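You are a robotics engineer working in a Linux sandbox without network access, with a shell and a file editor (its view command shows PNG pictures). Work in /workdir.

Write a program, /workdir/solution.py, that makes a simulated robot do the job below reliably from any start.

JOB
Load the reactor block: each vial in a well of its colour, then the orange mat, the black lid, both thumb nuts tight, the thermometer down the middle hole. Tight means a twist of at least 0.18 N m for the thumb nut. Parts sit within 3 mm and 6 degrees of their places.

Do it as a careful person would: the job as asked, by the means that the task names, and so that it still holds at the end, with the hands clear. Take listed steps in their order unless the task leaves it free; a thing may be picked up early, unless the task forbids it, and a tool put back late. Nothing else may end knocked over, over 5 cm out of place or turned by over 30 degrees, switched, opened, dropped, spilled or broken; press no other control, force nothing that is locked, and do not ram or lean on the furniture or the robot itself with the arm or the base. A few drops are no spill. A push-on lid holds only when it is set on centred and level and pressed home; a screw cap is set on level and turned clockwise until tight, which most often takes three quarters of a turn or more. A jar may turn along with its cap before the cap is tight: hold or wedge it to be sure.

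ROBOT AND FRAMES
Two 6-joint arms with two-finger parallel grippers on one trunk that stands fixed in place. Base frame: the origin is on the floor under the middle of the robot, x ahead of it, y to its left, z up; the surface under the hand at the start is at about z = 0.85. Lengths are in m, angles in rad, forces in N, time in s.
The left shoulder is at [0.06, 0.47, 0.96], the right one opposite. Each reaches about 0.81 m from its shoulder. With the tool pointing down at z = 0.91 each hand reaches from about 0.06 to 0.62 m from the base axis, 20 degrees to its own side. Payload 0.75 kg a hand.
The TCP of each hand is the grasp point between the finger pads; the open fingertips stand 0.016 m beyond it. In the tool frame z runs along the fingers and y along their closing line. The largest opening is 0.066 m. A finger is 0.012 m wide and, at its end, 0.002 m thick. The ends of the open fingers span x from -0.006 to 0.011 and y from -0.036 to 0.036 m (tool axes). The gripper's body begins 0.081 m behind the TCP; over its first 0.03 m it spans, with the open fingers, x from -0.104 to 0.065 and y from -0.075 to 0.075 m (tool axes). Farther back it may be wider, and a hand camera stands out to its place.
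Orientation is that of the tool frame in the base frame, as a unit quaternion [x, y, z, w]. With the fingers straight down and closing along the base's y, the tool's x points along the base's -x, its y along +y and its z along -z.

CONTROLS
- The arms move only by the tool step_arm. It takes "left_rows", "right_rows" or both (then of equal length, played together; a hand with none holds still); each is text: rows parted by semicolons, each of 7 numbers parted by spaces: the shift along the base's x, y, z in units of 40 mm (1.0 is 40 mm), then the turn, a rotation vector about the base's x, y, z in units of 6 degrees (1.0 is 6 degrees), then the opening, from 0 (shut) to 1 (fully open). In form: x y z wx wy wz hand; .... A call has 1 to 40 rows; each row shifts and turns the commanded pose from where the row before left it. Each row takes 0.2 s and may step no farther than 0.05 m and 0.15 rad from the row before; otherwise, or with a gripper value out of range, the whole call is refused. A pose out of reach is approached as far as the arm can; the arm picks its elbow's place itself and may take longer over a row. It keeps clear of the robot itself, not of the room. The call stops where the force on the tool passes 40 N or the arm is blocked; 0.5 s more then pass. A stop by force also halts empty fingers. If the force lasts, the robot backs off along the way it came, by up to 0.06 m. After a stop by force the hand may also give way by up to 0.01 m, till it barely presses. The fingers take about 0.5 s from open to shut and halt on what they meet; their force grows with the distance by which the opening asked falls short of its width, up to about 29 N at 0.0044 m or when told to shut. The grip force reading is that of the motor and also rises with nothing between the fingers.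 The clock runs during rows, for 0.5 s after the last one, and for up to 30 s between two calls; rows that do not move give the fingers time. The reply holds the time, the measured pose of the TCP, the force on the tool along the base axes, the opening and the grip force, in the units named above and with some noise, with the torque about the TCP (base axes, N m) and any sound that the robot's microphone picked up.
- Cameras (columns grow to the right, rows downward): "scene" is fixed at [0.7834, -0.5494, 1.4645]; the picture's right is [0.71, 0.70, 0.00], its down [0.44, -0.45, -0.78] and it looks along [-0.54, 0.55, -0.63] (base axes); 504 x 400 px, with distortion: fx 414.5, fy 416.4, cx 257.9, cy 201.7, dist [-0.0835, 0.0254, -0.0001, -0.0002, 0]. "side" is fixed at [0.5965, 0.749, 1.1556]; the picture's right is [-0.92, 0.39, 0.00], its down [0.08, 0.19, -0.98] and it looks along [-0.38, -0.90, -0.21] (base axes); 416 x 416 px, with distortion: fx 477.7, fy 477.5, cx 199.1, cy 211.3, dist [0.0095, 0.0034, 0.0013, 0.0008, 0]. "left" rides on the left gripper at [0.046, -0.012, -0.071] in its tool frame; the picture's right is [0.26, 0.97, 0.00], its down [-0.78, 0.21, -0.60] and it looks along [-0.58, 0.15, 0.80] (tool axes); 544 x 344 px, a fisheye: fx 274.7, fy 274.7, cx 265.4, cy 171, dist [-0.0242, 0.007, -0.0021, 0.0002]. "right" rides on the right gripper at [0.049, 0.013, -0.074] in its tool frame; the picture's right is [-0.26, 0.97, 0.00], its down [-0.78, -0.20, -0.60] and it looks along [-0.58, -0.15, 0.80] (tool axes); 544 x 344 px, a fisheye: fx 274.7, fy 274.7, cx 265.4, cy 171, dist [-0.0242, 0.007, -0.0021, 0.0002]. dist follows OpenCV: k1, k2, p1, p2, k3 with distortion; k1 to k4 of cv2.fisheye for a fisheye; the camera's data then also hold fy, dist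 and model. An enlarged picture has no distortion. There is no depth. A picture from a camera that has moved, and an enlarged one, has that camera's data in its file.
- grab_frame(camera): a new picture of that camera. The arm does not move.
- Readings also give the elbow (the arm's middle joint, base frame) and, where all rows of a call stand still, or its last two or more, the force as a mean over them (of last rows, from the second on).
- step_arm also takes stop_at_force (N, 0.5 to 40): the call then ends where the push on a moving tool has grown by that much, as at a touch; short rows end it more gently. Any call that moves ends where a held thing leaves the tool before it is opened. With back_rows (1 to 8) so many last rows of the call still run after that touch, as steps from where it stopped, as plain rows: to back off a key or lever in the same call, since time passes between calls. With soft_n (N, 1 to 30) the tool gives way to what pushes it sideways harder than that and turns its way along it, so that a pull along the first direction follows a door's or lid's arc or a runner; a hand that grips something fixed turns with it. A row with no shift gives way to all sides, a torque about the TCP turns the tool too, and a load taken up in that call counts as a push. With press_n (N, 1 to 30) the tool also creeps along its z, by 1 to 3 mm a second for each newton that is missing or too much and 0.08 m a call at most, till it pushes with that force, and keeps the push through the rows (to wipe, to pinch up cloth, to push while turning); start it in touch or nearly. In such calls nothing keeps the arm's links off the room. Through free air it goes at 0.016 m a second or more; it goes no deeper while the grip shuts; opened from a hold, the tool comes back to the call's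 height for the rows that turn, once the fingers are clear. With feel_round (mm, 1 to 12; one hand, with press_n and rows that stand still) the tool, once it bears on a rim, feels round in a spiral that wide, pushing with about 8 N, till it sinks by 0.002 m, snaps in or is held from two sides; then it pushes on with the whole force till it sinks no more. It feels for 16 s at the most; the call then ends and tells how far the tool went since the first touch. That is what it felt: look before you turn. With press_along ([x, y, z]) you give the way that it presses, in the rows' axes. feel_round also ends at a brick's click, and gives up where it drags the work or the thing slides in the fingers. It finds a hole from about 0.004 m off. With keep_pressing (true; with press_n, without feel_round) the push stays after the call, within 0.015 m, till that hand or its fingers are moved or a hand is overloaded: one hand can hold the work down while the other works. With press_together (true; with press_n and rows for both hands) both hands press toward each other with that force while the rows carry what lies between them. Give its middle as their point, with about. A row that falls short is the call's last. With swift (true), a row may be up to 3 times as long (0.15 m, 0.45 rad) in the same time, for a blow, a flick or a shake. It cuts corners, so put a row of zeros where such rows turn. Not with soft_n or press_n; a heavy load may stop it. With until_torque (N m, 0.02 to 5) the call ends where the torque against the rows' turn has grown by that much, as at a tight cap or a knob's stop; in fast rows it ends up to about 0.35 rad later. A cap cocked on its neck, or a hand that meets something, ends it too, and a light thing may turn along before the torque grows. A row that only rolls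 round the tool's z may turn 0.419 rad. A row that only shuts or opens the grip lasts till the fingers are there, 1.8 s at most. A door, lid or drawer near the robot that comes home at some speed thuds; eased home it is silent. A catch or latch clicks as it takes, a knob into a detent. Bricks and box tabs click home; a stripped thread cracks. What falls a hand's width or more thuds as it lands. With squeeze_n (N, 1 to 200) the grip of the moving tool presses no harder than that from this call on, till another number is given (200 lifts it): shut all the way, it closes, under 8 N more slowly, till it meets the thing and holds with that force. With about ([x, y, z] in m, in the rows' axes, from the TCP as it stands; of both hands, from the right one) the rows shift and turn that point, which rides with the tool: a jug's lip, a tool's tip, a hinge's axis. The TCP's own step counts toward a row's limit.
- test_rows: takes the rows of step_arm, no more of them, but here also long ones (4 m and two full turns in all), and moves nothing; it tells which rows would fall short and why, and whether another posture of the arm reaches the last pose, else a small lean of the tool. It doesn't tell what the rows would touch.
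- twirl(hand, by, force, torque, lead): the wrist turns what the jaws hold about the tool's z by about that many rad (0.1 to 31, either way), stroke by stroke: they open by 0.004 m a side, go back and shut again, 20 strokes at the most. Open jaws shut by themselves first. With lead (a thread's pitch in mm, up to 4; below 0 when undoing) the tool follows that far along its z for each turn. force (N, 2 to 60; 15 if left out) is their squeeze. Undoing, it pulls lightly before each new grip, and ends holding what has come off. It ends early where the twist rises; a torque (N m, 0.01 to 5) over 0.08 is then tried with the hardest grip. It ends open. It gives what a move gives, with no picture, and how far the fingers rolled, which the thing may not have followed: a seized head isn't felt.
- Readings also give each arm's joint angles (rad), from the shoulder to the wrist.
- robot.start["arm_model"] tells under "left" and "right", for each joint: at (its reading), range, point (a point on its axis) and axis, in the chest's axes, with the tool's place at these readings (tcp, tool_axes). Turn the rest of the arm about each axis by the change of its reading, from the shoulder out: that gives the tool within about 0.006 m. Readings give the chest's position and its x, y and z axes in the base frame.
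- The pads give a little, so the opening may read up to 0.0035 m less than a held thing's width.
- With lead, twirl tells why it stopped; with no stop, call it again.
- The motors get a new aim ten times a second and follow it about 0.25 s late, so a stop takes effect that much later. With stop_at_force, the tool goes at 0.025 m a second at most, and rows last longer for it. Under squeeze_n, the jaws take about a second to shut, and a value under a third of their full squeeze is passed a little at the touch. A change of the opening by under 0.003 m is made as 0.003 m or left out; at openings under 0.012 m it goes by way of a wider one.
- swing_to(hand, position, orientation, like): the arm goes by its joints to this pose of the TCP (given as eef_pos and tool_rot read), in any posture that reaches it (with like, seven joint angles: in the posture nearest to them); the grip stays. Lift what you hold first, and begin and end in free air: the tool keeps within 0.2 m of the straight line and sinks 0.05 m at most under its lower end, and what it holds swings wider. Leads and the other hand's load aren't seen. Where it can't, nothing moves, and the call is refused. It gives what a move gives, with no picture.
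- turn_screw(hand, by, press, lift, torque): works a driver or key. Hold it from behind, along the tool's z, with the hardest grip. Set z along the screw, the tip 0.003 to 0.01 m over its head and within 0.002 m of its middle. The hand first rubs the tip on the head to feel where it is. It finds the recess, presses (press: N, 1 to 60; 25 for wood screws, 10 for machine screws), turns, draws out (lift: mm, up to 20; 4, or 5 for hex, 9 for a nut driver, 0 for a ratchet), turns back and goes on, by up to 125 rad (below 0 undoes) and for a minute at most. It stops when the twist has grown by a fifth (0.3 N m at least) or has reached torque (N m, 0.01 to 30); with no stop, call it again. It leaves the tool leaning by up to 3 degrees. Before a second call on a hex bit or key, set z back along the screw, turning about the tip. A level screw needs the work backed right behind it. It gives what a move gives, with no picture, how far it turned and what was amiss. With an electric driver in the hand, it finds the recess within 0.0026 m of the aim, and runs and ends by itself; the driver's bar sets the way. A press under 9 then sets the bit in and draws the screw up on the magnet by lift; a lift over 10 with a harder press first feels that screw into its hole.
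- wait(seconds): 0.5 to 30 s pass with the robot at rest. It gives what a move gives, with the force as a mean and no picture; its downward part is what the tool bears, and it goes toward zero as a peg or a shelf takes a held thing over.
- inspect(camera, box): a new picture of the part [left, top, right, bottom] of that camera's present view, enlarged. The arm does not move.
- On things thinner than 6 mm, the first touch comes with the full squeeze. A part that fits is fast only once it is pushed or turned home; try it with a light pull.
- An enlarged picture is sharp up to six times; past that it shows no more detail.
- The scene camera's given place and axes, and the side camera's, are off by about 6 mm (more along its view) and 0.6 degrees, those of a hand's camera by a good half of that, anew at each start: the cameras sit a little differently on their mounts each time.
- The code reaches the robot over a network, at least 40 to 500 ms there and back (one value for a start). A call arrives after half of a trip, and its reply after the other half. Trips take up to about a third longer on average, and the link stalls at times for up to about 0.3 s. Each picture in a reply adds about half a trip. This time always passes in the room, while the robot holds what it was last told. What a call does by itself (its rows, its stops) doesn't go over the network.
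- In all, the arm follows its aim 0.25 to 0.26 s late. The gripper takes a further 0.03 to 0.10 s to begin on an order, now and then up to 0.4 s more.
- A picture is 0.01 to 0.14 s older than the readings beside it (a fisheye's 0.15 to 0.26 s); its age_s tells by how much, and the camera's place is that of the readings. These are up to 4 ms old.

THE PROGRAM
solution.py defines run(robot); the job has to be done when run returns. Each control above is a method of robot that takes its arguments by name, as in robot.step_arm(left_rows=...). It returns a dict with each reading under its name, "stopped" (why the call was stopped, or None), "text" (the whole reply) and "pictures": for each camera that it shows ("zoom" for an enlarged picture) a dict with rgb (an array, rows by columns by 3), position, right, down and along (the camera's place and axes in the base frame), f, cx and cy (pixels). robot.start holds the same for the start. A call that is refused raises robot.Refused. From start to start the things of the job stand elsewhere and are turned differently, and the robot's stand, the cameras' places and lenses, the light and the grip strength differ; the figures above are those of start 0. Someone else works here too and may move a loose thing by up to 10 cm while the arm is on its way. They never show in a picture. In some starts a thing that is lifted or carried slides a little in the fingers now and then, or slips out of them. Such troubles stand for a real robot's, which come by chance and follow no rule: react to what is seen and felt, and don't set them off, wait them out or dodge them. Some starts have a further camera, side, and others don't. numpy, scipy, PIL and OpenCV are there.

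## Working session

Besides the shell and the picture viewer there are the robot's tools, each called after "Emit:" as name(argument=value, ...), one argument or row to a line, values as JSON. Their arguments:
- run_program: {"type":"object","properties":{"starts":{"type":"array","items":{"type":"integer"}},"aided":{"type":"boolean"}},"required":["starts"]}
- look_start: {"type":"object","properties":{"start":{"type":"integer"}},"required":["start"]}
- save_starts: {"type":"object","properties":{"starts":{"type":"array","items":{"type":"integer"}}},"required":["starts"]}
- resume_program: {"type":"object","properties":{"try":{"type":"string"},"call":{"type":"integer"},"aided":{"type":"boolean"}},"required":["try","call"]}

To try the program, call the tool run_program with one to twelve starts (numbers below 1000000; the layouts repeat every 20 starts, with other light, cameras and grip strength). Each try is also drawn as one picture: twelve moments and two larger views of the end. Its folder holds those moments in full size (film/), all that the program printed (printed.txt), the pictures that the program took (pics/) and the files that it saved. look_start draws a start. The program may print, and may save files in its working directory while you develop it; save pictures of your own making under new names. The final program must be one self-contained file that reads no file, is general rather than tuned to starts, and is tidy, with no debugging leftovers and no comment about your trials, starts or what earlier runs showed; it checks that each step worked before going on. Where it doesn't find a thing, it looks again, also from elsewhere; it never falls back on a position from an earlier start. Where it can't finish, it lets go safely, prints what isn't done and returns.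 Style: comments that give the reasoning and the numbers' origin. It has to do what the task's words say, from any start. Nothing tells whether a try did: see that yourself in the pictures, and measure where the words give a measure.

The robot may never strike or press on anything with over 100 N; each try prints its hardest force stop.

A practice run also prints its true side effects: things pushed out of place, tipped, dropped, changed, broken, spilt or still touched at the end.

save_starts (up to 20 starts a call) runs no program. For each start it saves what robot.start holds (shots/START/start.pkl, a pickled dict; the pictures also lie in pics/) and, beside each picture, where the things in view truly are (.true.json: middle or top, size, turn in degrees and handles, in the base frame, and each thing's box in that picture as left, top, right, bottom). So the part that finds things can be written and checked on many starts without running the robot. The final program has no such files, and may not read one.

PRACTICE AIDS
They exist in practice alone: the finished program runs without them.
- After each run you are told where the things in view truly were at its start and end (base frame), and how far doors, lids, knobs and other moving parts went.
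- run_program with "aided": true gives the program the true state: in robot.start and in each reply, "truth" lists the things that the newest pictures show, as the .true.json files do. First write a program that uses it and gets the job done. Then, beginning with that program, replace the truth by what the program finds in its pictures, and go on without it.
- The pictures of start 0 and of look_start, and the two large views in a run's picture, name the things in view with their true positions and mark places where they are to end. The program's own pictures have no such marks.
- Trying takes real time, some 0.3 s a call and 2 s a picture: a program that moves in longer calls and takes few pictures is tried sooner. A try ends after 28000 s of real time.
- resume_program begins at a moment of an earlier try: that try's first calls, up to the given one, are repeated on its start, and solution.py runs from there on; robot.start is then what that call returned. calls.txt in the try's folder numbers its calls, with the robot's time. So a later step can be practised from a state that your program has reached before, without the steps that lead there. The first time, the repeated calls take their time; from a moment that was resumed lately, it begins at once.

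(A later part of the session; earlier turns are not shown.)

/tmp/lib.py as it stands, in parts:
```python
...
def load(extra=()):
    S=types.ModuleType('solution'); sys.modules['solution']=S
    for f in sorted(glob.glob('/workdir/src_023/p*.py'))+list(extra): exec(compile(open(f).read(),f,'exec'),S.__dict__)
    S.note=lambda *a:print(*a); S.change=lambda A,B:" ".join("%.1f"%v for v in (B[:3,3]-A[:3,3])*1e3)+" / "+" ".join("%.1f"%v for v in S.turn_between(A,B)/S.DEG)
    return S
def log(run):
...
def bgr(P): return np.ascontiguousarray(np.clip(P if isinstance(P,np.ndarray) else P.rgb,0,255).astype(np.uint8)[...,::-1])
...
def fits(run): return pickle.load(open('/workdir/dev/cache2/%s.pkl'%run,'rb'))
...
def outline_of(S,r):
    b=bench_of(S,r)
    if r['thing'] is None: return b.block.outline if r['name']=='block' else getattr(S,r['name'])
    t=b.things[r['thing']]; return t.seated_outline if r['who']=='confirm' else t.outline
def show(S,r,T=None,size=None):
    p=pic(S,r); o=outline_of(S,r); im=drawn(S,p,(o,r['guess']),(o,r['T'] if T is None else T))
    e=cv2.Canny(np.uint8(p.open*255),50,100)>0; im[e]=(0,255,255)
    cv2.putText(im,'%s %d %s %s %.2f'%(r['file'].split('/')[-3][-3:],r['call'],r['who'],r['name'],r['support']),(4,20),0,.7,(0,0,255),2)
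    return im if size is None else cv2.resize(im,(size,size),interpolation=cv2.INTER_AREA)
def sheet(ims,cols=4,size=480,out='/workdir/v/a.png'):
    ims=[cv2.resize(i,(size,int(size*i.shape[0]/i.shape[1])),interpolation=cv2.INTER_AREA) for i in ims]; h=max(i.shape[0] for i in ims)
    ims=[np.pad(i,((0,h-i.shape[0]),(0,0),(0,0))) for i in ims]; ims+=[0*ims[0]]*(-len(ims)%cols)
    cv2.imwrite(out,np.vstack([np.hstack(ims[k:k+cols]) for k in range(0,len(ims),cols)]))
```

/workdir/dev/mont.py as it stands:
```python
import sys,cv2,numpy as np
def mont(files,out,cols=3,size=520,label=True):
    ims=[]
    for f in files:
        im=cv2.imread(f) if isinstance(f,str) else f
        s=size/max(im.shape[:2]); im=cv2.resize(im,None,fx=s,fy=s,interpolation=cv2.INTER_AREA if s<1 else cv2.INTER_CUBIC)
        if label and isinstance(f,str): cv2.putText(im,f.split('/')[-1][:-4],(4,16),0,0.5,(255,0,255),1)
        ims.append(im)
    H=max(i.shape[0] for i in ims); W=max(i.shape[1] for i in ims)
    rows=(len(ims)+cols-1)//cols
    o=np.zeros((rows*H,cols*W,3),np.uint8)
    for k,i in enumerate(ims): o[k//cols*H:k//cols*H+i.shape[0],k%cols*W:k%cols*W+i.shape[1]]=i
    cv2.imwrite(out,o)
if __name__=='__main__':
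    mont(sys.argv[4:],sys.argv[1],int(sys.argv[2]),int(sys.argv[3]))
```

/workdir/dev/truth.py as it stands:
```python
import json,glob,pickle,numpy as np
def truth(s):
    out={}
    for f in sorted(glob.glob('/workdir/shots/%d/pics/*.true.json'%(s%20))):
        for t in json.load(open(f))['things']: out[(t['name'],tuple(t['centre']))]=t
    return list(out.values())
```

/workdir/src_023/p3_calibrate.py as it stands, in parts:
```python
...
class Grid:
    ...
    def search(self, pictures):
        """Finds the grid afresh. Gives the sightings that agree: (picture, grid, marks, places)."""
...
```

```bash
cd /workdir; cat dev/k1.py; cat dev/k3.py; sed -n 1,60p dev/replay.py; for s in 414 415 410 411 408 406 417 407; do echo == $s; grep -A200 "CHECKPOINT tight" runs/024_start$s/notes.txt | grep -E "route|rim|slide|confirm|TROUBLE" | cut -c1-90 | head -14; done
```

```text
from lib import *
S=load(); run=sys.argv[1]; calls=[int(c) for c in sys.argv[2:]]
R=fits(run); ims=[]
for c in calls:
    rs=[r for r in R if r['call']==c]
    if not rs: print('none',c); continue
    r=max(rs,key=lambda r:r['support']); ims.append(show(S,r))
    print(c,r['who'],r['name'],(r['T'][:3,3]*1e3).round(1),'axis',r['T'][:3,2].round(3),[(t['name'],t['centre'],t.get('tilt')) for t in r['truth'] or [] if t['name'] in(r['name'],'reactor block')])
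sheet(ims,3 if len(ims)<=6 else 4,544 if len(ims)<=6 else 450)
from lib import *
S=load(); ims=[]; C={}
for a in sys.argv[1:]:
    run,c=a.split(':'); run=run if '_' in run else '023_start'+run
    R=C.setdefault(run,None) or fits(run); C[run]=R
    r=max((r for r in R if r['call']==int(c)),key=lambda r:r['support']); ims.append(show(S,r))
n=len(ims); sheet(ims,2 if n<=4 else 3 if n<=6 else 4,800 if n<=4 else 544 if n<=6 else 450)
"""replays a run's own solution.py on its logged replies; records the single-picture fits and the job's state"""
from lib import *
import inspect,zlib
class End(BaseException): pass
def replay(run):
    d='/workdir/runs/'+run; L=log(run); src=open(d+'/solution.py').read().split('# ======== dev harness')[0]
    S=types.ModuleType('solution'); exec(compile(src,'sol','exec'),S.__dict__)
    S.note=S.checkpoint=S.seen=S.change=S.print=lambda *a:None
    class Rob:
        class Refused(Exception): pass
        start=L[0][2]; i=0
        def __getattr__(s,name):
            def call(**k):
                s.i+=1
                if s.i>=len(L): raise End
                if L[s.i][0]!=name: print('DIVERGED',s.i); raise End
                return L[s.i][2]
            return call
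    rob=Rob(); out=[]; fit=S.fit; J=[]
    pi=S.Picture.__init__
    def pinit(p,arm,shot): pi(p,arm,shot); p.call=rob.i; p.file=shot.get('file')
    S.Picture.__init__=pinit
    ji=S.Job.__init__
    def jinit(j,r): ji(j,r); J.append(j)
    S.Job.__init__=jinit
    def spy(outline,guess,pictures,spread,*a,**k):
        r=fit(outline,guess,pictures,spread,*a,**k); f=sys._getframe(1); who=f.f_code.co_name
        if who in('check','measure_load','sight_block','sight_mark','confirm','gauge'):
            p=pictures[0]; job=J[0]; th=getattr(outline,'__self__',None)
            out.append(dict(who=who,call=p.call,file=p.file,thing=job.things.index(th) if th in job.things else None,name=getattr(th,'name','block' if th else outline.__name__),guess=guess,T=r[0],support=r[1],spread=spread,k=k,
              side=p.arm.side,q=p.q,tool=p.tool,camera=p.camera,f=p.f,middle=p.middle,opening=p.opening,open=zlib.compress(np.packbits(p.open>.5).tobytes()),shape=p.open.shape,bench=p.arm.bench_colour,held=p.arm.held,load=job.things.index(p.arm.load) if p.arm.load else None,
              block=job.block.pose,rack=job.rack.pose,colours=job.block.colours,poses=[t.pose for t in job.things],placed=[job.things.index(t) for t in job.placed],truth=L[p.call][2].get('truth'),drawn=job.thermometer.drawn))
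        return r
    S.fit=spy
    try: S.run(rob)
    except End: pass
    pickle.dump(out,open('/workdir/dev/cache2/%s.pkl'%run,'wb')); print(run,len(out),rob.i,len(L))
if __name__=='__main__':
    for run in sys.argv[1:]: replay(run)
== 414
1107 2293 route thermometer right to goal cost 14.0 4.9 5.1 lean [40, 40]
1140 2353 rim 0 0.6 -0.1 0.4 0.6 / -0.5 0.4 -0.1
1141 2355   slide 32 -1.2 -0.2 -0.0 -1.2 / -0.0 0.3 0.3
1142 2357   slide 24 -0.5 -0.2 -0.1 -0.5 / -0.1 -0.1 -0.0
1144 2361   slide 16 -2.0 -0.5 0.1 -2.0 / -0.2 0.2 0.1
1145 2363   slide 8 -0.8 -0.2 -0.3 -0.8 / -0.1 -0.0 -0.1
1146 2364   slide 0 0.9 0.3 0.4 0.9 / 0.1 0.1 0.3
1151 2371 confirm thermometer 0 0.97 0.6 1.1 -0.3 / 0.1 -0.0 -0.0
== 415
1071 1979 route thermometer left to goal cost 15.5 3.3 8.2 lean [45, 45]
1109 2046 rim 0 1.9 -0.2 0.6 1.9 / 1.0 -0.1 -0.5
1110 2048   slide 34 -6.6 0.1 0.4 -6.6 / 0.2 0.1 0.2
1112 2051   slide 25 -0.9 -0.1 0.2 -0.9 / 0.1 0.1 0.1
1113 2053   slide 17 -2.1 -1.0 1.4 -2.1 / 0.1 0.0 -0.3
1115 2056   slide 8 -1.0 -0.1 0.7 -1.0 / 0.3 0.1 0.4
1116 2058   slide 0 -0.8 0.3 -0.2 -0.8 / 0.1 0.1 -0.3
1122 2066 confirm thermometer 0 0.94 0.2 0.3 -1.1 / 0.1 0.1 0.0
== 410
961 1830 route thermometer right to goal cost 13.2 4.1 5.1 lean [41, 40]
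985 1870 rim 0 0.7 -0.3 -0.2 0.7 / -1.0 0.7 -0.2
986 1872   slide 33 -2.2 0.9 1.0 -2.2 / -0.2 -0.1 -0.1
987 1874   slide 24 -0.6 0.2 0.4 -0.6 / -0.0 -0.2 0.2
988 1876   slide 16 1.3 -0.4 -0.3 1.3 / 0.1 0.1 -0.2
989 1877   slide 8 2.0 0.3 -0.5 2.0 / 0.2 -0.1 0.2
990 1879   slide 0 -1.8 -0.2 -0.3 -1.8 / 0.0 0.1 -0.0
996 1887 confirm thermometer 0 0.98 -0.3 0.1 -0.3 / 0.1 0.1 0.0
== 411
1018 2140 route thermometer right to goal cost 9.9 3.1 2.9 lean [31, 30]
1043 2189 rim 0 -0.9 -0.6 -0.1 -0.9 / -0.5 1.1 0.4
1044 2192   slide 29 -0.3 0.5 0.5 -0.3 / 0.1 0.2 -0.1
1045 2194   slide 20 1.9 -0.3 0.3 1.9 / -0.0 -0.4 0.1
1046 2196   slide 10 0.9 0.1 0.3 0.9 / 0.2 0.1 -0.1
1047 2198   slide 0 -0.0 -0.4 0.3 -0.0 / 0.1 -0.2 0.2
1053 2207 confirm thermometer 0 0.95 -1.0 0.5 -1.1 / 0.1 0.4 0.0
== 408
983 1662 route thermometer right to goal cost 15.1 4.6 6.5 lean [46, 45]
1008 1696 rim 0 1.2 -0.4 -0.1 1.2 / -0.7 0.2 -0.2
1009 1698   slide 33 -0.5 0.3 -0.3 -0.5 / -0.0 -0.1 -0.1
1010 1700   slide 25 -0.3 0.6 0.2 -0.3 / -0.1 0.0 0.0
1011 1701   slide 16 0.1 -0.6 -0.5 0.1 / 0.1 -0.1 0.2
1012 1703   slide 8 0.2 0.2 0.4 0.2 / -0.1 0.0 -0.3
1013 1705   slide 0 0.6 0.0 0.3 0.6 / 0.0 0.2 0.1
1018 1711 confirm thermometer 0 0.97 -0.3 0.3 -0.4 / 0.2 0.4 0.0
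== 406
928 1894 route thermometer left to goal cost 7.3 0.6 2.7 lean [19, 20]
959 1960 rim 0 -0.8 -0.3 1.0 -0.8 / 0.8 0.2 0.0
960 1962   slide 29 -1.0 -1.2 0.8 -1.0 / 0.0 0.2 0.2
961 1964   slide 20 -2.8 -0.3 0.6 -2.8 / 0.3 0.0 -0.1
962 1966   slide 10 0.7 -0.6 0.2 0.7 / -0.0 -0.0 -0.1
964 1970   slide 0 0.6 0.8 -0.6 0.6 / -0.2 0.1 0.0
970 1978 confirm thermometer 0 0.92 0.5 -0.2 0.1 / 0.3 0.3 0.0
== 417
1060 1787 route thermometer left to goal cost 8.3 1.0 3.2 lean [25, 25]
1091 1831 rim 0 -2.9 0.9 -0.3 -2.9 / 0.8 0.1 0.0
1092 1833   slide 28 -0.4 -0.1 -0.6 -0.4 / -0.2 0.0 0.3
1093 1835   slide 19 0.9 -0.4 0.2 0.9 / 0.1 -0.0 -0.4
1094 1837   slide 9 -0.2 -0.1 0.3 -0.2 / -0.1 0.1 0.1
1095 1839   slide 0 0.5 0.0 -0.0 0.5 / -0.1 -0.1 0.0
1102 1846 confirm thermometer 0 0.89 -0.2 0.2 -1.6 / 0.1 0.1 0.0
== 407
1205 2115 route thermometer left to goal cost 18.7 4.1 10.6 lean [50, 50]
1234 2167 rim 0 -2.4 0.0 -0.1 -2.4 / 0.5 0.6 -0.1
1235 2169   slide 28 -2.2 -0.4 0.7 -2.2 / 0.0 0.1 -0.0
1237 2173   slide 19 0.8 0.4 -0.9 0.8 / -0.0 0.1 0.1
1238 2174   slide 9 -2.6 -0.9 0.3 -2.7 / 0.0 -0.3 -0.1
1239 2176   slide 0 1.5 -1.5 1.3 1.6 / 0.1 0.2 -0.2
1245 2183 confirm thermometer 0 0.98 -0.6 -0.1 0.1 / 0.2 0.1 0.0
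```

```bash
cd /workdir; sed -i "s/'confirm','gauge'/'confirm','is_seated','gauge'/" dev/replay.py; sed -i "s/r\['who'\]=='confirm'/r['who'] in('confirm','is_seated')/" dev/lib.py; (OMP_NUM_THREADS=1 python3 dev/replay.py 024_start404 & OMP_NUM_THREADS=1 python3 dev/replay.py 024_start400 & wait) 2>&1 | tail -3; python3 dev/k1.py 024_start404 1146 1153 1158 1160 1169 1186 1213 1294
```

```text
024_start400 134 1604 1605
024_start404 169 1302 1303
1146 check thermometer [522.   96.1 872. ] axis [-0.  0.  1.] []
1153 measure_load thermometer [515.   92.7 931. ] axis [0.12 0.1  0.99] []
1158 measure_load thermometer [ 454.8 -150.3  938.5] axis [-0.01  0.01  1.  ] []
1160 sight_mark hole_outline [ 452.6 -209.6  918. ] axis [0. 0. 1.] []
1169 measure_load thermometer [ 452.5 -151.5  934.5] axis [ 0.04 -0.04  1.  ] []
1186 measure_load thermometer [ 452.7 -148.2  938.3] axis [ 0.02 -0.    1.  ] []
1213 is_seated thermometer [ 451.8 -208.2  882.7] axis [-0.04  0.05  1.  ] []
none 1294
```

View /workdir/v/a.png

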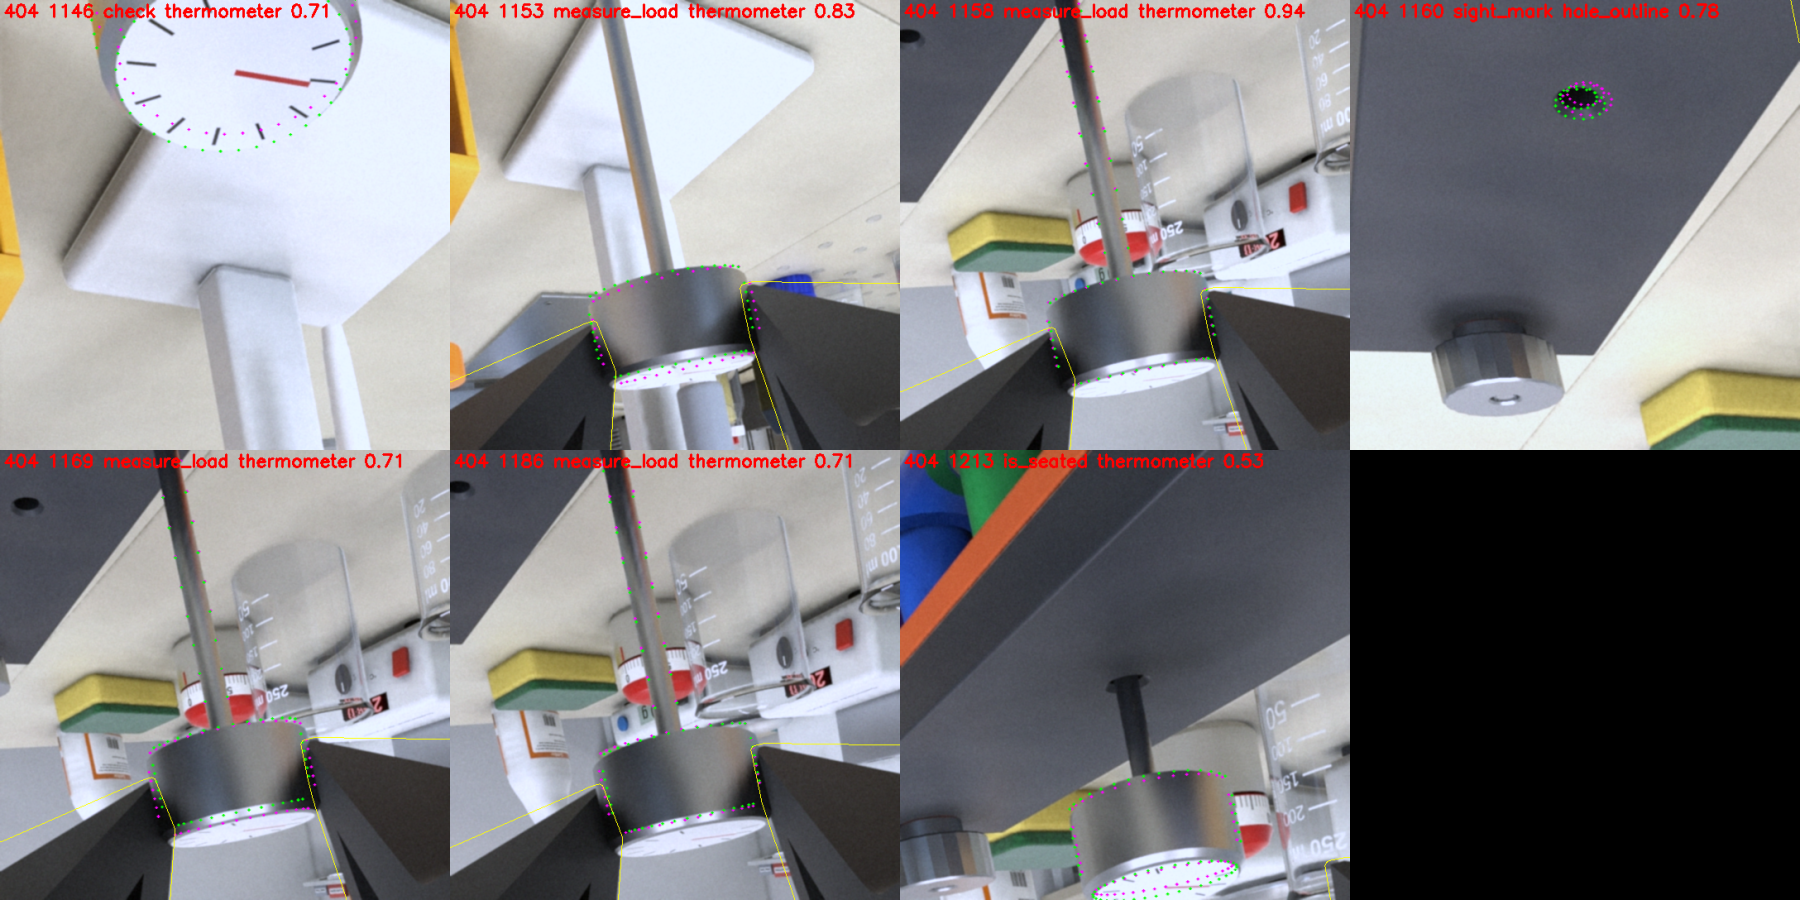

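```bash
cd /workdir; python3 - <<'E'
import sys; sys.path.insert(0,'dev')
from lib import *
S=load(); R=fits('024_start404')
rs=[r for r in R if r['call']>1213]; print([(r['call'],r['who'],round(r['support'],2)) for r in rs])
L=log('024_start404'); ims=[]
for i in range(1285,1296):
    for c,p in L[i][2]['pictures'].items():
        if c=='zoom': ims.append(bgr(p['rgb'])); print(i)
ims+= [show(S,r) for r in rs]
sheet(ims,3,500)
E
grep -n -E "TROUBLE|CHECKPOINT" runs/024_start400/notes.txt | tail -12; sed -n '/CHECKPOINT down/,$p' runs/024_start400/notes.txt | grep -v -E "^[0-9]+ [0-9]+ +(aim|push)" | cut -c1-150 | head -70
```

```text
[(1290, 'is_seated', np.float64(0.47))]
1290
1294
253:590 1176 CHECKPOINT p11
271:625 1237 CHECKPOINT p12
286:664 1316 CHECKPOINT p13
346:795 1606 CHECKPOINT p14
380:864 1772 CHECKPOINT down
511:1049 2109 TROUBLE the right arm stopped: stopped in row 2 (right hand): the held thing left the tool; the commanded pose is now the measured one
514:1123 2239 CHECKPOINT down
601:1238 2445 TROUBLE the right arm stopped: stopped in row 2 (right hand): the held thing left the tool; the commanded pose is now the measured one
604:1320 2584 CHECKPOINT down
615:1336 2623 TROUBLE the right arm stopped: stopped in row 2 (right hand): the held thing left the tool; the commanded pose is now the measured one
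618:1411 2754 CHECKPOINT down
750:1595 3077 TROUBLE the thumb nut isn't on its stud
864 1772 CHECKPOINT down
864 1772 stroke right 22 0.0
870 1779 gauge 0.81 -0.3 0.2 -0.0 / -0.0 0.2 -0.0 919.8 []
875 1790 grip thumb nut 0.0241 20.7 -1.4 0.2 0.1 / -0.1 0.2 -0.3
876 1796 wring None 1.5 0.4 -0.1 / 0.2 0.5 -179.7 [0.1  0.17 0.05]
878 1800 stroke right 22 0.0
883 1811 gauge 0.79 0.1 1.1 -0.1 / -0.2 0.3 -0.0 919.9 []
889 1824 grip thumb nut 0.0259 21.1 -0.4 1.2 -0.0 / -0.2 0.1 0.1
890 1831 wring None 0.7 0.1 -0.9 / 0.6 -0.5 -179.3 [-0.03  0.15  0.04]
892 1835 stroke right 22 0.0
896 1844 gauge 0.78 -0.3 -0.1 -0.7 / -0.0 0.2 -0.0 919.2 []
899 1851   nudge 3.3 -2.4
901 1854 grip thumb nut 0.0241 21.0 -0.3 0.1 1.3 / 0.2 -0.1 0.0
902 1861 wring stopped in row 16 (right hand): the torque grew by the amount asked; the commanded pose is now the measured one -0.2 -0.8 -0.3 / 0.4 0.
918 1884 stroke right 22 0.0
923 1894 gauge 0.77 -0.9 1.4 -0.6 / -0.2 0.3 -0.0 919.3 []
927 1903 grip thumb nut 0.0259 20.8 -0.5 1.3 0.7 / 0.2 0.1 -0.0
928 1909 wring stopped in row 10 (right hand): the torque grew by the amount asked; the commanded pose is now the measured one -0.2 0.3 0.0 / -0.0 0.5
943 1931 stroke right 22 0.0
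949 1944 gauge 0.79 0.2 -0.1 -0.4 / -0.0 0.3 0.0 918.8 []
953 1952   nudge 4.4 0.6
954 1954 grip thumb nut 0.0259 21.2 -0.7 -0.4 0.5 / 0.2 0.3 0.0
955 1957 wring stopped in row 7 (right hand): the torque grew by the amount asked; the commanded pose is now the measured one -0.5 0.7 0.3 / -0.1 -0.0
973 1982 stroke right 22 0.0
978 1991 gauge 0.74 -0.6 1.1 0.2 / -0.1 0.3 -0.0 919.6 []
982 1999 grip thumb nut 0.0243 20.8 -0.3 0.8 -0.1 / 0.2 -0.1 -0.1
983 2001 wring stopped in row 3 (right hand): the torque grew by the amount asked; the commanded pose is now the measured one 0.9 0.4 0.3 / 0.1 -0.0 -
996 2020 stroke right 22 0.0
1001 2027 gauge 0.84 -0.6 -0.2 -0.2 / -0.0 0.3 0.0 918.6 []
1005 2036 grip thumb nut 0.0257 20.9 0.1 0.1 1.6 / 0.1 0.4 0.2
1006 2038 wring stopped in row 3 (right hand): the torque grew by the amount asked; the commanded pose is now the measured one 3.5 -0.8 0.4 / 0.2 -0.2
1024 2063 stroke right 22 0.0
1029 2071 gauge 0.77 -1.5 0.3 -0.0 / -0.1 0.2 0.0 919.5 []
1033 2080 grip thumb nut 0.0247 21.2 1.1 0.1 -0.3 / 0.1 0.1 0.2
1034 2083 wring stopped in row 6 (right hand): the torque grew by the amount asked; the commanded pose is now the measured one -0.4 -1.9 -0.1 / -0.7 0
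1039 2091 stroke right 22 0.0
1044 2098 gauge 0.74 -12.3 -2.4 1.9 / -0.1 -0.4 0.0 920.4 []
1047 2105 grip thumb nut 0.0256 21.4 -1.1 -0.3 -0.0 / 0.2 0.1 0.3
1048 2107 wring stopped in row 6 (right hand): the torque grew by the amount asked; the commanded pose is now the measured one 7.2 -2.0 0.4 / 0.5 -0.6
1049 2109 TROUBLE the right arm stopped: stopped in row 2 (right hand): the held thing left the tool; the commanded pose is now the measured one
1123 2239 find block 0.93 -6.9 -0.3 -0.8 / -0.1 0.2 1.0
1123 2239 thermometer 0.89 1.5 0.7 1.1 / 0.6 -1.0 0.0
1123 2239 CHECKPOINT down
1123 2239 stroke right 22 0.0
1129 2260 gauge 0.78 0.7 0.1 -0.2 / -0.0 -0.0 0.0 919.5 []
1134 2270 grip thumb nut 0.0254 21.0 2.1 1.4 1.1 / 0.8 0.3 0.2
1135 2273 wring stopped in row 6 (right hand): the held thing left the tool; the commanded pose is now the measured one 8.1 -6.4 1.0 / -0.1 0.3 -44.8 
1153 2299 stroke right 22 0.0
1157 2306 gauge 0.8 -0.9 2.5 0.5 / -0.2 0.3 -0.0 919.2 []
1160 2312 grip thumb nut 0.0259 21.4 1.3 0.2 -0.5 / -0.1 0.0 0.3
1161 2315 wring stopped in row 4 (right hand): the torque grew by the amount asked; the commanded pose is now the measured one -0.1 -0.2 0.1 / -0.1 -0
1173 2332 stroke right 22 0.0
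1178 2341 gauge 0.75 -5.0 -0.4 0.0 / -0.0 -0.1 0.0 919.5 []
1181 2347   nudge 2.3 0.4
1182 2349 grip thumb nut 0.0257 20.7 -0.5 0.1 0.5 / -0.0 -0.0 0.2
1183 2354 wring stopped in row 12 (right hand): the held thing left the tool; the commanded pose is now the measured one 9.5 -14.0 2.8 / -1.5 -0.5 -88
1201 2379 stroke right 22 0.0
1205 2388 gauge 0.74 -1.9 -0.1 0.3 / -0.1 0.2 0.0 919.5 []
1210 2398 grip thumb nut 0.0261 20.8 -0.9 0.5 0.1 / -0.2 0.7 0.2
1211 2401 wring stopped in row 5 (right hand): the torque grew by the amount asked; the commanded pose is now the measured one 0.6 -0.5 0.3 / -0.5 -0.
1221 2415 stroke right 22 0.0
1226 2424 gauge 0.73 -6.6 -0.7 -0.1 / 0.1 0.0 -0.0 919.4 []
1230 2433 grip thumb nut 0.0256 20.6 -0.2 0.6 -0.5 / -0.6 -0.2 0.3
1231 2435 wring stopped in row 6 (right hand): the torque grew by the amount asked; the commanded pose is now the measured one 4.2 -2.4 -0.1 / 0.2 -0.
1238 2445 TROUBLE the right arm stopped: stopped in row 2 (right hand): the held thing left the tool; the commanded pose is now the measured one
1320 2584 find block 0.94 -6.2 0.1 -0.2 / -0.0 0.2 1.2
1320 2584 thermometer 0.85 2.0 0.5 0.9 / 0.6 -1.4 -0.0
1320 2584 CHECKPOINT down
1320 2584 stroke right 22 0.0
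1326 2605 gauge 0.84 0.8 -0.4 -0.2 / -0.1 0.1 0.0 919.1 []
```

View /workdir/v/a.png

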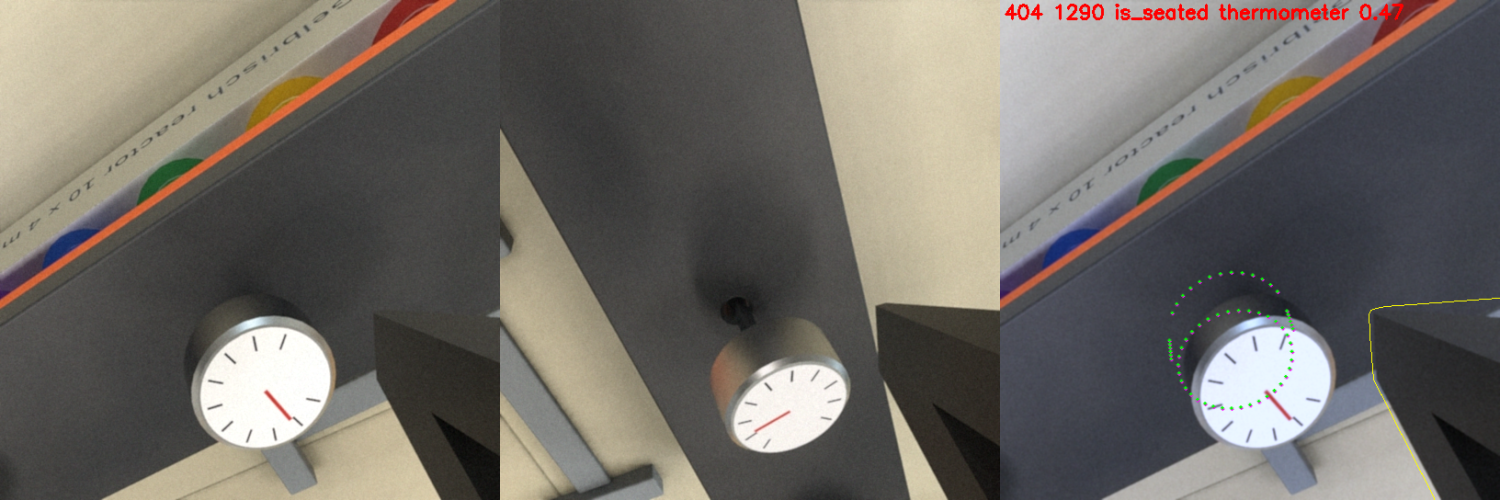

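```bash
cd /workdir; awk '$1>=901 && $1<=1049' runs/024_start400/notes.txt | grep -E "push|wring|gauge" | sed 's/stopped in row/row/; s/(right hand): //; s/; the commanded pose is now the measured one//; s/the torque grew by the amount asked/TQ/' | cut -c1-120; cat runs/024_start400/printed.txt
```

```text
902 1861 wring row 16 TQ -0.2 -0.8 -0.3 / 0.4 0.3 -109.3 [ 0.18 -0.32 -0.04]
903 1862   push 0.18 -0.1 -0.8 -0.3 / 0.4 0.5 -109.7
904 1864   push 0.27 -0.1 -0.8 -0.3 / 0.4 0.5 -111.5
905 1865   push 0.32 -0.1 -0.9 -0.3 / 0.5 0.5 -114.0
906 1866   push 0.35 -0.1 -0.9 -0.3 / 0.4 0.4 -116.5
907 1868   push 0.28 -0.1 -0.9 -0.3 / 0.4 0.4 -119.4
908 1869   push 0.32 -0.2 -1.0 -0.3 / 0.4 0.4 -121.8
909 1870   push 0.26 -0.2 -1.3 -0.3 / 0.4 0.2 -124.1
910 1872   push 0.29 -0.2 -1.9 -0.1 / 0.3 0.2 -126.9
911 1873   push 0.35 -0.2 -2.2 -0.2 / 0.2 0.2 -129.2
912 1874   push 0.22 -0.7 -2.7 0.1 / -0.1 0.1 -132.0
913 1876   push 0.33 -0.7 -2.8 0.0 / -0.1 0.2 -134.2
914 1877   push 0.17 -0.9 -3.0 0.0 / -0.1 0.2 -137.7
915 1878   push 0.37 -1.2 -3.0 -0.1 / -0.1 0.2 -139.0
916 1880   push 0.45 -1.5 -2.9 -0.2 / -0.2 0.1 -141.5
923 1894 gauge 0.77 -0.9 1.4 -0.6 / -0.2 0.3 -0.0 919.3 []
928 1909 wring row 10 TQ -0.2 0.3 0.0 / -0.0 0.5 -68.2 [-0.17  0.21 -0.14]
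929 1910   push 0.26 -0.2 0.4 0.0 / -0.0 0.4 -68.2
930 1911   push 0.28 -0.2 0.4 0.0 / -0.2 0.4 -70.3
931 1913   push 0.21 -0.1 0.4 0.0 / -0.1 0.3 -73.0
932 1914   push 0.29 -0.2 0.4 0.0 / -0.1 0.5 -75.4
933 1915   push 0.25 -0.1 0.4 0.0 / -0.2 0.5 -77.8
934 1917   push 0.34 -0.1 0.4 0.0 / -0.2 0.5 -80.0
935 1918   push 0.31 -0.1 0.4 0.0 / -0.3 0.5 -82.6
936 1920   push 0.32 -0.0 0.4 0.0 / -0.2 0.4 -84.9
937 1921   push 0.32 0.0 0.4 0.0 / -0.2 0.6 -87.4
938 1922   push 0.3 0.0 0.4 0.0 / -0.4 0.6 -90.1
939 1924   push 0.32 -0.0 0.3 0.0 / -0.3 0.4 -92.4
940 1925   push 0.34 0.1 0.3 0.0 / -0.5 0.5 -94.9
941 1926   push 0.43 0.1 0.3 0.1 / -0.4 0.6 -97.0
949 1944 gauge 0.79 0.2 -0.1 -0.4 / -0.0 0.3 0.0 918.8 []
955 1957 wring row 7 TQ -0.5 0.7 0.3 / -0.1 -0.0 -31.6 [ 0.16 -0.2  -0.03]
956 1958   push 0.27 -0.5 0.7 0.3 / -0.1 -0.0 -31.7
957 1959   push 0.41 -0.4 0.7 0.3 / -0.1 -0.2 -34.0
958 1961   push 0.29 0.0 0.7 0.3 / -0.1 -0.1 -36.8
959 1962   push 0.31 0.4 0.8 0.4 / -0.1 -0.2 -39.2
960 1963   push 0.3 0.8 0.6 0.4 / -0.1 -0.2 -42.0
961 1965   push 0.27 1.1 -0.0 0.2 / -0.2 -0.2 -44.6
962 1966   push 0.25 1.5 -0.2 0.2 / -0.1 -0.3 -47.1
963 1967   push 0.22 2.1 -0.7 0.4 / -0.1 -0.4 -49.9
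964 1969   push 0.13 2.9 -1.2 0.3 / -0.3 -0.4 -53.6
965 1970   push 0.34 3.0 -1.3 0.3 / -0.2 -0.5 -54.3
966 1971   push 0.13 3.2 -2.2 0.4 / -0.4 -0.5 -58.2
967 1973   push 0.08 3.4 -2.7 0.3 / -0.4 -0.6 -60.4
968 1974   push 0.17 3.8 -3.0 0.3 / -0.6 -0.5 -63.3
969 1975   push 0.12 4.0 -3.7 0.3 / -0.6 -0.6 -66.0
970 1977   push 0.13 4.2 -4.1 0.3 / -0.8 -0.5 -68.1
971 1978   push 0.2 4.6 -4.9 0.3 / -0.7 -0.6 -70.6
978 1991 gauge 0.74 -0.6 1.1 0.2 / -0.1 0.3 -0.0 919.6 []
983 2001 wring row 3 TQ 0.9 0.4 0.3 / 0.1 -0.0 -7.8 [ 0.09 -0.13 -0.03]
984 2002   push 0.15 0.8 0.4 0.3 / -0.1 -0.0 -8.5
985 2003   push 0.2 0.9 0.4 0.4 / 0.0 -0.1 -10.8
986 2005   push 0.24 1.1 0.3 0.5 / 0.0 -0.2 -13.3
987 2006   push 0.26 1.2 0.3 0.5 / -0.1 -0.1 -15.7
988 2007   push 0.24 1.6 -0.0 0.3 / -0.1 -0.2 -18.6
989 2009   push 0.2 2.0 -0.2 0.4 / -0.2 -0.4 -21.1
990 2010   push 0.17 2.1 -0.4 0.3 / -0.2 -0.5 -23.9
991 2012   push 0.03 2.8 -1.0 0.5 / -0.1 -0.5 -27.5
992 2013   push 0.31 2.8 -1.2 0.5 / -0.1 -0.3 -28.3
993 2014   push 0.34 2.9 -1.4 0.4 / -0.2 -0.6 -30.2
994 2016   push 0.42 2.9 -1.6 0.4 / -0.3 -0.5 -32.3
1001 2027 gauge 0.84 -0.6 -0.2 -0.2 / -0.0 0.3 0.0 918.6 []
1006 2038 wring row 3 TQ 3.5 -0.8 0.4 / 0.2 -0.2 -17.8 [ 0.21 -0.2  -0.16]
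1007 2039   push -0.03 3.8 -0.9 0.4 / 0.1 -0.2 -19.0
1008 2040   push 0.0 2.7 1.5 0.7 / 0.6 -0.5 -21.0
1009 2042   push -0.02 2.8 1.3 0.7 / 0.3 -0.6 -23.4
1010 2043   push 0.07 2.9 1.1 0.6 / 0.4 -0.6 -25.8
1011 2044   push -0.01 3.3 0.9 0.5 / 0.4 -0.6 -28.4
1012 2046   push 0.04 3.4 0.7 0.5 / 0.3 -0.6 -30.7
1013 2047   push 0.05 3.5 0.3 0.4 / 0.3 -0.7 -33.2
1014 2049   push 0.05 3.6 0.2 0.4 / 0.2 -0.5 -35.6
1015 2050   push -0.01 3.7 -0.0 0.4 / 0.3 -0.5 -38.4
1016 2051   push 0.06 3.7 -0.4 0.3 / 0.2 -0.6 -40.8
1017 2053   push 0.05 3.8 -0.7 0.3 / 0.2 -0.6 -43.4
1018 2054   push 0.04 3.8 -0.8 0.3 / 0.2 -0.6 -45.8
1019 2055   push 0.05 4.1 -1.3 -0.3 / 0.3 -0.7 -48.5
1020 2057   push 0.01 4.2 -1.5 -0.3 / 0.1 -0.7 -51.2
1021 2058   push 0.07 4.3 -1.7 -0.4 / 0.1 -0.7 -53.4
1022 2059   push 0.09 4.2 -1.9 -0.2 / 0.0 -0.7 -56.1
1029 2071 gauge 0.77 -1.5 0.3 -0.0 / -0.1 0.2 0.0 919.5 []
1034 2083 wring row 6 TQ -0.4 -1.9 -0.1 / -0.7 0.2 -28.4 [-0.32  0.21 -0.11]
1035 2084   push 0.26 -0.2 -1.9 -0.1 / -0.6 0.2 -28.5
1036 2085   push 0.39 -0.2 -2.0 -0.1 / -0.6 0.1 -30.1
1037 2087   push 0.38 -0.4 -2.2 -0.1 / -0.7 0.0 -32.7
1044 2098 gauge 0.74 -12.3 -2.4 1.9 / -0.1 -0.4 0.0 920.4 []
1048 2107 wring row 6 TQ 7.2 -2.0 0.4 / 0.5 -0.6 -33.5 [-0.18  0.11 -0.03]
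A thumb nut holds a twist of 0.35 N m.
A thumb nut holds a twist of 0.33 N m.
A thumb nut holds a twist of 0.32 N m.
A thumb nut holds a twist of 0.32 N m.
Looking again: the right arm stopped: stopped in row 2 (right hand): the held thing left the tool; the commanded pose is now the measured one.
A thumb nut holds a twist of 0.34 N m.
A thumb nut holds a twist of 0.32 N m.
Looking again: the right arm stopped: stopped in row 2 (right hand): the held thing left the tool; the commanded pose is now the measured one.
Looking again: the right arm stopped: stopped in row 2 (right hand): the held thing left the tool; the commanded pose is now the measured one.
A thumb nut holds a twist of 0.32 N m.
A thumb nut holds a twist of 0.37 N m.
A thumb nut holds a twist of 0.37 N m.
A thumb nut holds a twist of 0.40 N m.
A thumb nut holds a twist of 0.40 N m.
Gave up: the thumb nut isn't on its stud. Not done: tightening them, the thermometer.
```

```bash
cd /workdir; cat > dev/w1.py <<'E'
import sys,glob,re,numpy as np
for f in sorted(glob.glob('/workdir/runs/%s_start*/notes.txt'%sys.argv[1])):
    W=[];cur=None;lean=0;g=0;ga=None
    for l in open(f):
        w=l.split()
        if len(w)<3: continue
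        if w[2]=='stroke': lean=float(w[5]); side=w[3]
        if w[2]=='gauge': ga=(float(w[4]),float(w[5]),float(w[11]))
        if w[2]=='grip' and 'nut' in l: g=float(w[6])
        if w[2]=='wring':
            m=re.search(r'(-?[\d.]+) (-?[\d.]+) (-?[\d.]+) / (-?[\d.]+) (-?[\d.]+) (-?[\d.]+) \[',l); v=[float(x) for x in m.groups()]
            cur=dict(call=w[0],lean=lean,side=side,g=g,ga=ga,ang=v[5],d0=np.hypot(*v[:2]),stop='left' if 'held thing' in l else 'TQ' if 'torque' in l else '-',tw=[],d=[]); W.append(cur)
        if w[2]=='push': cur['tw'].append(float(w[3])); cur['d'].append(np.hypot(float(w[4]),float(w[5])))
    print('==',f.split('/')[-2],'grip',W[0]['g'] if W else None)
    for c in W[:int(sys.argv[2]) if len(sys.argv)>2 else 99]:
        if c['stop']!='-': print(' %s %2.0f moved %4.1f %4.0f %s d %.1f>%.1f |'%(c['side'][0],c['lean'],np.hypot(*c['ga'][:2]),c['ang'],c['stop'],c['d0'],c['d'][-1] if c['d'] else 0),' '.join('%d'%round(t*100) for t in c['tw']))
E
python3 dev/w1.py 024 9
```

```text
== 024_start400 grip 20.7
 r  0 moved  0.3 -109 TQ d 0.8>3.3 | 18 27 32 35 28 32 26 29 35 22 33 17 37 45
 r  0 moved  1.7  -68 TQ d 0.4>0.3 | 26 28 21 29 25 34 31 32 32 30 32 34 43
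 r  0 moved  0.2  -32 TQ d 0.9>6.7 | 27 41 29 31 30 27 25 22 13 34 13 8 17 12 13 20
 r  0 moved  1.3   -8 TQ d 1.0>3.3 | 15 20 24 26 24 20 17 3 31 34 42
 r  0 moved  0.6  -18 TQ d 3.6>4.6 | -3 0 -2 7 -1 4 5 5 -1 6 5 4 5 1 7 9
 r  0 moved  1.5  -28 TQ d 1.9>2.2 | 26 39 38
 r  0 moved 12.5  -34 TQ d 7.5>0.0 | 
== 024_start403 grip None
== 024_start404 grip 26.0
 r  0 moved  2.0 -160 TQ d 2.3>4.2 | 29 30 33 32 29 28 24 32 35 28 34 39
 r  0 moved  1.4   -5 TQ d 1.0>3.1 | 22 26 26 32 29 27 18 32 36 39
== 024_start406 grip 33.2
 l  0 moved  1.2  -62 TQ d 0.2>0.5 | 17 31 35 31 30 34 33 38
 r  0 moved  1.1   -5 TQ d 0.2>0.6 | -7 11 4 10 6 11 20 31 36 42
== 024_start407 grip 33.0
 r  0 moved  1.8  -26 TQ d 0.1>0.1 | 28 30 36 41
 r  0 moved  0.7 -115 TQ d 0.8>0.5 | 14 28 28 29 32 31 29 30 32 36 33 33 36 41
 r  0 moved  2.0   -2 TQ d 0.9>0.9 | 27 37
 r  0 moved  1.5   -3 TQ d 1.2>1.2 | 10 40 24 49
 r  0 moved  0.7  -12 TQ d 0.8>0.8 | 6 29 31 37 42
== 024_start408 grip 31.9
 r  0 moved  1.4 -119 TQ d 0.5>0.4 | 15 26 31 30 33 37
 r  0 moved  0.7 -178 TQ d 2.0>1.9 | 22 26 30 25 33 28 31 27 33 30 23 28 32 32 39
 r  0 moved  0.8   -6 TQ d 2.4>2.2 | -10 24 22 19 21 22 22 33 35 44
== 024_start410 grip 33.2
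 r  0 moved  1.5  -81 TQ d 0.4>0.2 | 14 30 26 33 33 33 36 41
 r  0 moved  1.2   -6 TQ d 0.3>0.4 | 22 50
 r  0 moved  0.6  -25 TQ d 0.3>0.4 | 17 25 26 33 37 30 29 30 30 44
 r  0 moved  1.3   -7 TQ d 0.5>0.5 | 29 52
== 024_start411 grip 33.2
 r  0 moved  1.5  -97 TQ d 1.6>1.5 | 20 21 26 34 38
== 024_start414 grip 32.9
 r  0 moved  0.9  -42 TQ d 0.8>1.0 | 19 28 27 30 30 34 37
 r  0 moved  0.6   -4 TQ d 0.2>0.4 | 3 30 38 43
== 024_start415 grip 32.7
 r  0 moved  1.5   -7 TQ d 0.3>0.4 | 17 38 45
 r  0 moved  1.2   -8 TQ d 0.7>0.6 | 17 46 60
 r  0 moved  0.9  -93 TQ d 0.2>0.4 | 16 20 18 24 24 27 25 31 29 30 29 32 29 33 33 35
 r  0 moved  0.8   -9 TQ d 0.2>0.3 | 20 49 58
 r  0 moved  0.9  -26 TQ d 0.9>1.4 | 31 34 33 31 42
 r  0 moved  1.4  -10 TQ d 0.5>0.4 | 17 43 49
== 024_start417 grip 32.6
 l  0 moved  1.1 -178 TQ d 4.8>5.0 | 26 32 33 39
 l  0 moved  4.4   -7 TQ d 0.3>0.2 | 22 48 56
 r  0 moved  1.6  -48 TQ d 0.3>1.6 | 14 29 31 31 29 32 31 45
 l  0 moved  0.9   -9 TQ d 0.3>0.5 | 22 43 58
== 024_start418 grip None
```

```bash
cd /workdir; cat src/p6_plan.py; grep -E "TROUBLE|fits|close|CHECK" runs/024_start418/notes.txt | cut -c1-130 | sed -n 1,48p
```

```text
# ---------------------------------------------------------------- choosing grasps

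def hand_costs(arm, thing, at, grasps, obstacles, clutter):
    """For each grasp and spin of a thing that rests at pose `at`: what it costs this arm, and the
    tool's pose. Leaning costs, and so does nearness to obstacles and joint limits; 1 is a little awkward."""
    tools = at @ thing.spins @ grasps[:, None]
    lean, roll = np.arccos(np.clip(-tools[..., 2, 2], -1, 1)), abs(tools[..., 2, 1])
    room = np.minimum(arm.room(tools), arm.room(shifted(tools, thing.rise * Z)))
    cost = (lean / (25 * DEG)) ** 2 + 3 * (1 - room / 0.4).clip(0) ** 2 + (roll / 0.1) ** 2
    cost[(room < 0.01) | (lean > 68 * DEG) | (roll > 0.3)] = np.inf
    points = hand_points(thing.opening)
    near = [p for p in obstacles if gap(at[:3, 3] * [1, 1, 0], [p]) < 0.2]
    for index in map(tuple, np.argwhere(np.isfinite(cost))):
        hand = carry(tools[index], points)
        clear = gap(hand[hand[:, 2] < max(SAFE_HEIGHT, hand[:, 2].min() + MM)], near).min()
        cost[index] += np.interp(clear / MM, [-1.5, 1, 2, 3, 5, 10], [30, 9, 2.5, 1, 0.4, 0], left=np.inf)  # a graze, as a last resort
        cost[index] += 2 * (1 - gap(hand, clutter).min() / (8 * MM)).clip(0) ** 2
    return cost, tools


class Planner(Bench):
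    """The ways to carry a thing across the bench."""

    def costs(self, arm, thing, at, grasps):
        """The cost and the tool's pose for each grasp, at its best spin."""
        cost, tools = hand_costs(arm, thing, at, grasps, self.obstacles(thing), self.clutter())
        best = np.arange(len(tools)), cost.argmin(1)
        return cost[best], tools[best]

    def rests(self, thing):
        """Poses in which a round thing can be set down for a new grip: on free patches of the
        bench or of the rack's top, upright. What isn't upright yet may also go on its side."""
        on_bench = np.mgrid[-130:131:10, -400:201:10, 0:1].reshape(3, -1).T * MM + (BENCH - RACK_TOP) * Z
        on_rack = MM * np.array([[x, y, 0] for x in (-63, -21, 21, 63) for y in (0, 45)])
        poses = []
        for spots in carry(self.rack.pose, on_rack), carry(self.rack.pose, on_bench):
            clear = gap(spots, [p for p in self.obstacles(thing) if p[-1] > spots[0, 2] + MM])
            while clear.max() > thing.width / 2 + 12 * MM:
                spot = spots[np.argmax(clear.clip(0, 0.04) - 0.01 * norm(spots - self.block.pose[:3, 3]))]
                poses.append(pose(spot))
                if thing.pose[2, 2] < 0.5 and spot[2] < BENCH + MM and clear.max() > 0.04 and len(poses) < 60:
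                    poses += thing.lying_poses(spot, 2)[::3]
                clear[norm(spots - spot) < 0.04] = 0
        return poses

    def route(self, thing, goals, care):
        """The first leg of the easiest way to any of the goals: an arm, its pose for the pick and
        where it takes the thing. `care` weighs how awkward the hand is at the goal."""
        places, tables = [thing.pose, *goals], []
        for more in ([], self.rests(thing) if isinstance(thing, (Vial, Nut)) else []):
            places += more
            tables += [[self.costs(arm, thing, at, thing.grasps) for arm in self.arms] for at in places[len(tables):]]
            cost = np.array([[c + thing.awkward / 2 for c, _ in table] for table in tables])
            cost[1:len(goals) + 1] *= care
            legs = cost[:, None] + cost + 4  # each grip is a risk of its own
            leg = legs.min((2, 3))
            leg[:, 0] = np.inf
            left = np.array([0 if 0 < k <= len(goals) else np.inf for k in range(len(places))])
            for _ in range(4):
                left = np.minimum(left, (leg + left).min(1))
            if left[0] < 9:  # no way by a second grip could be much better
                break
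        if np.isinf(left[0]):
            raise Trouble(f"no hand can take the {thing.name} there")
        to = np.argmin(leg[0] + left)
        a, grasp = np.unravel_index(legs[0, to].argmin(), cost.shape[1:])
        note("route", thing.name, self.arms[a].side, "to", "goal" if to <= len(goals) else places[to][:3, 3].round(3), "cost", round(left[0], 1), cost[0, a, grasp].round(1), cost[to, a, grasp].round(1), "lean", [round(np.degrees(np.arccos(min(1, -tables[k][a][1][grasp][2, 2])))) for k in (0, to)])  # DEV
        return self.arms[a], tables[0][a][1][grasp], places[to]

    def clear_view(self, arm, T, points, distances):
        """A tool pose a little aside of T from which the load hides the least of these points."""
        hand = np.vstack([hand_points(arm.opening), carry(arm.held, arm.load.hull)])
        views = [shifted(T, aside) for distance in distances for aside in circle(distance, count=12)[:, :3]]
        views = [view for view in views if arm.room(view) > 0 and gap(carry(view, hand), self.clutter()).min() > 0]
        return max(views, default=T, key=lambda view: arm.would_show(view, points).mean() + 0.1 * min(arm.room(view), 0.3) - norm((view - T)[:3, 3]))

    def stroke(self, nut):
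        """An arm and its grasps, 15 degrees apart, along the best clockwise stroke round a nut on its
        stud. Upright, that is a roll of the wrist alone; the hand leans only to reach far."""
        choices = []
        for arm, lean in itertools.product(self.arms, range(0, 41, 5)):
            grasp = tool_pose(nut.grip_height * Z, 0, lean * DEG) @ pose(-PAD * [lean > 0, 0, 1])
            cost = hand_costs(arm, nut, nut.pose, grasp[None], self.obstacles(nut), self.clutter())[0][0]
            cost = np.tile(cost[::-1], 2) - (lean / 25) ** 2
            for ok, run in itertools.groupby(range(len(cost)), lambda k: cost[k] < 2.5):
                run = list(run)[:len(nut.spins) - 1]
                if ok and len(run) > 2:
                    worth = (len(run) - 1) / (2 + (lean > 0) + (lean / 12) ** 2 + cost[run].mean())
                    choices.append((worth, arm, np.tile(nut.spins[::-1], (2, 1, 1))[run] @ grasp))
        if not choices:
            raise Trouble("no hand can turn the thumb nut")
        return max(choices, key=lambda choice: choice[0])[1:]
73 103 fits red vial [(0.88, 1), (0.83, 1)]
73 103 fits yellow vial [(0.91, 1), (0.85, 1), (0.42, 0)]
73 103 fits green vial [(0.42, 1)]
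80 140 close green vial 0.68 1 [0.378 0.216 0.879]
80 140 fits blue vial [(0.83, 1), (0.74, 1)]
80 140 fits purple vial [(0.54, 1), (0.46, 1)]
86 152 close purple vial 0.84 1 [0.351 0.119 0.879]
92 164 close purple vial 0.9 1 [0.415 0.251 0.88 ]
92 164 fits thumb nut [(0.87, 1), (0.84, 1), (0.47, 1), (0.45, 0)]
99 184 close thumb nut 0.85 1 [0.366 0.015 0.861]
106 194 close thumb nut 0.98 1 [0.565 0.011 0.861]
179 295 fits red vial [(0.86, 1), (0.83, 1), (0.43, 0)]
179 295 fits yellow vial [(0.92, 1), (0.87, 1), (0.49, 0), (0.41, 1)]
179 295 fits green vial []
179 295 fits blue vial [(0.75, 1), (0.69, 1)]
179 295 fits purple vial [(0.56, 1), (0.49, 1)]
187 325 close purple vial 0.88 1 [0.415 0.251 0.88 ]
187 325 fits thumb nut [(0.89, 1), (0.88, 1), (0.49, 1), (0.48, 0)]
194 349 close thumb nut 0.91 1 [0.366 0.015 0.861]
201 360 close thumb nut 0.98 1 [0.565 0.011 0.861]
269 453 fits red vial [(0.93, 1), (0.84, 1), (0.42, 0)]
269 453 fits yellow vial [(0.93, 1), (0.89, 1), (0.44, 0), (0.44, 0)]
269 453 fits green vial []
269 453 fits blue vial [(0.75, 1), (0.72, 1)]
269 453 fits purple vial [(0.53, 1), (0.42, 1)]
277 494 close purple vial 0.67 1 [0.415 0.252 0.879]
284 506 close purple vial 0.9 1 [0.351 0.119 0.88 ]
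284 506 fits thumb nut [(0.89, 1), (0.88, 1), (0.5, 1), (0.49, 0)]
292 535 close thumb nut 0.98 1 [0.565 0.011 0.861]
299 547 close thumb nut 0.83 1 [0.366 0.015 0.861]
335 604 CHECKPOINT p1
372 659 CHECKPOINT p2
411 720 CHECKPOINT p3
473 829 CHECKPOINT p4
537 947 CHECKPOINT p5
602 1057 CHECKPOINT p6
666 1167 CHECKPOINT p7
725 1271 CHECKPOINT p8
725 1271 TROUBLE the green vial is nowhere to be seen
811 1380 fits green vial []
811 1380 fits thumb nut [(0.85, 1), (0.84, 1), (0.52, -1), (0.47, -1)]
817 1406 close thumb nut 0.98 1 [0.565 0.011 0.861]
827 1421 close thumb nut 0.89 1 [0.366 0.016 0.861]
897 1519 fits green vial []
897 1519 fits thumb nut [(0.86, 1), (0.86, 1), (0.57, 0), (0.51, -1)]
907 1565 close thumb nut 0.97 1 [0.565 0.011 0.861]
913 1576 close thumb nut 0.91 1 [0.366 0.015 0.861]
986 1674 fits green vial []
```

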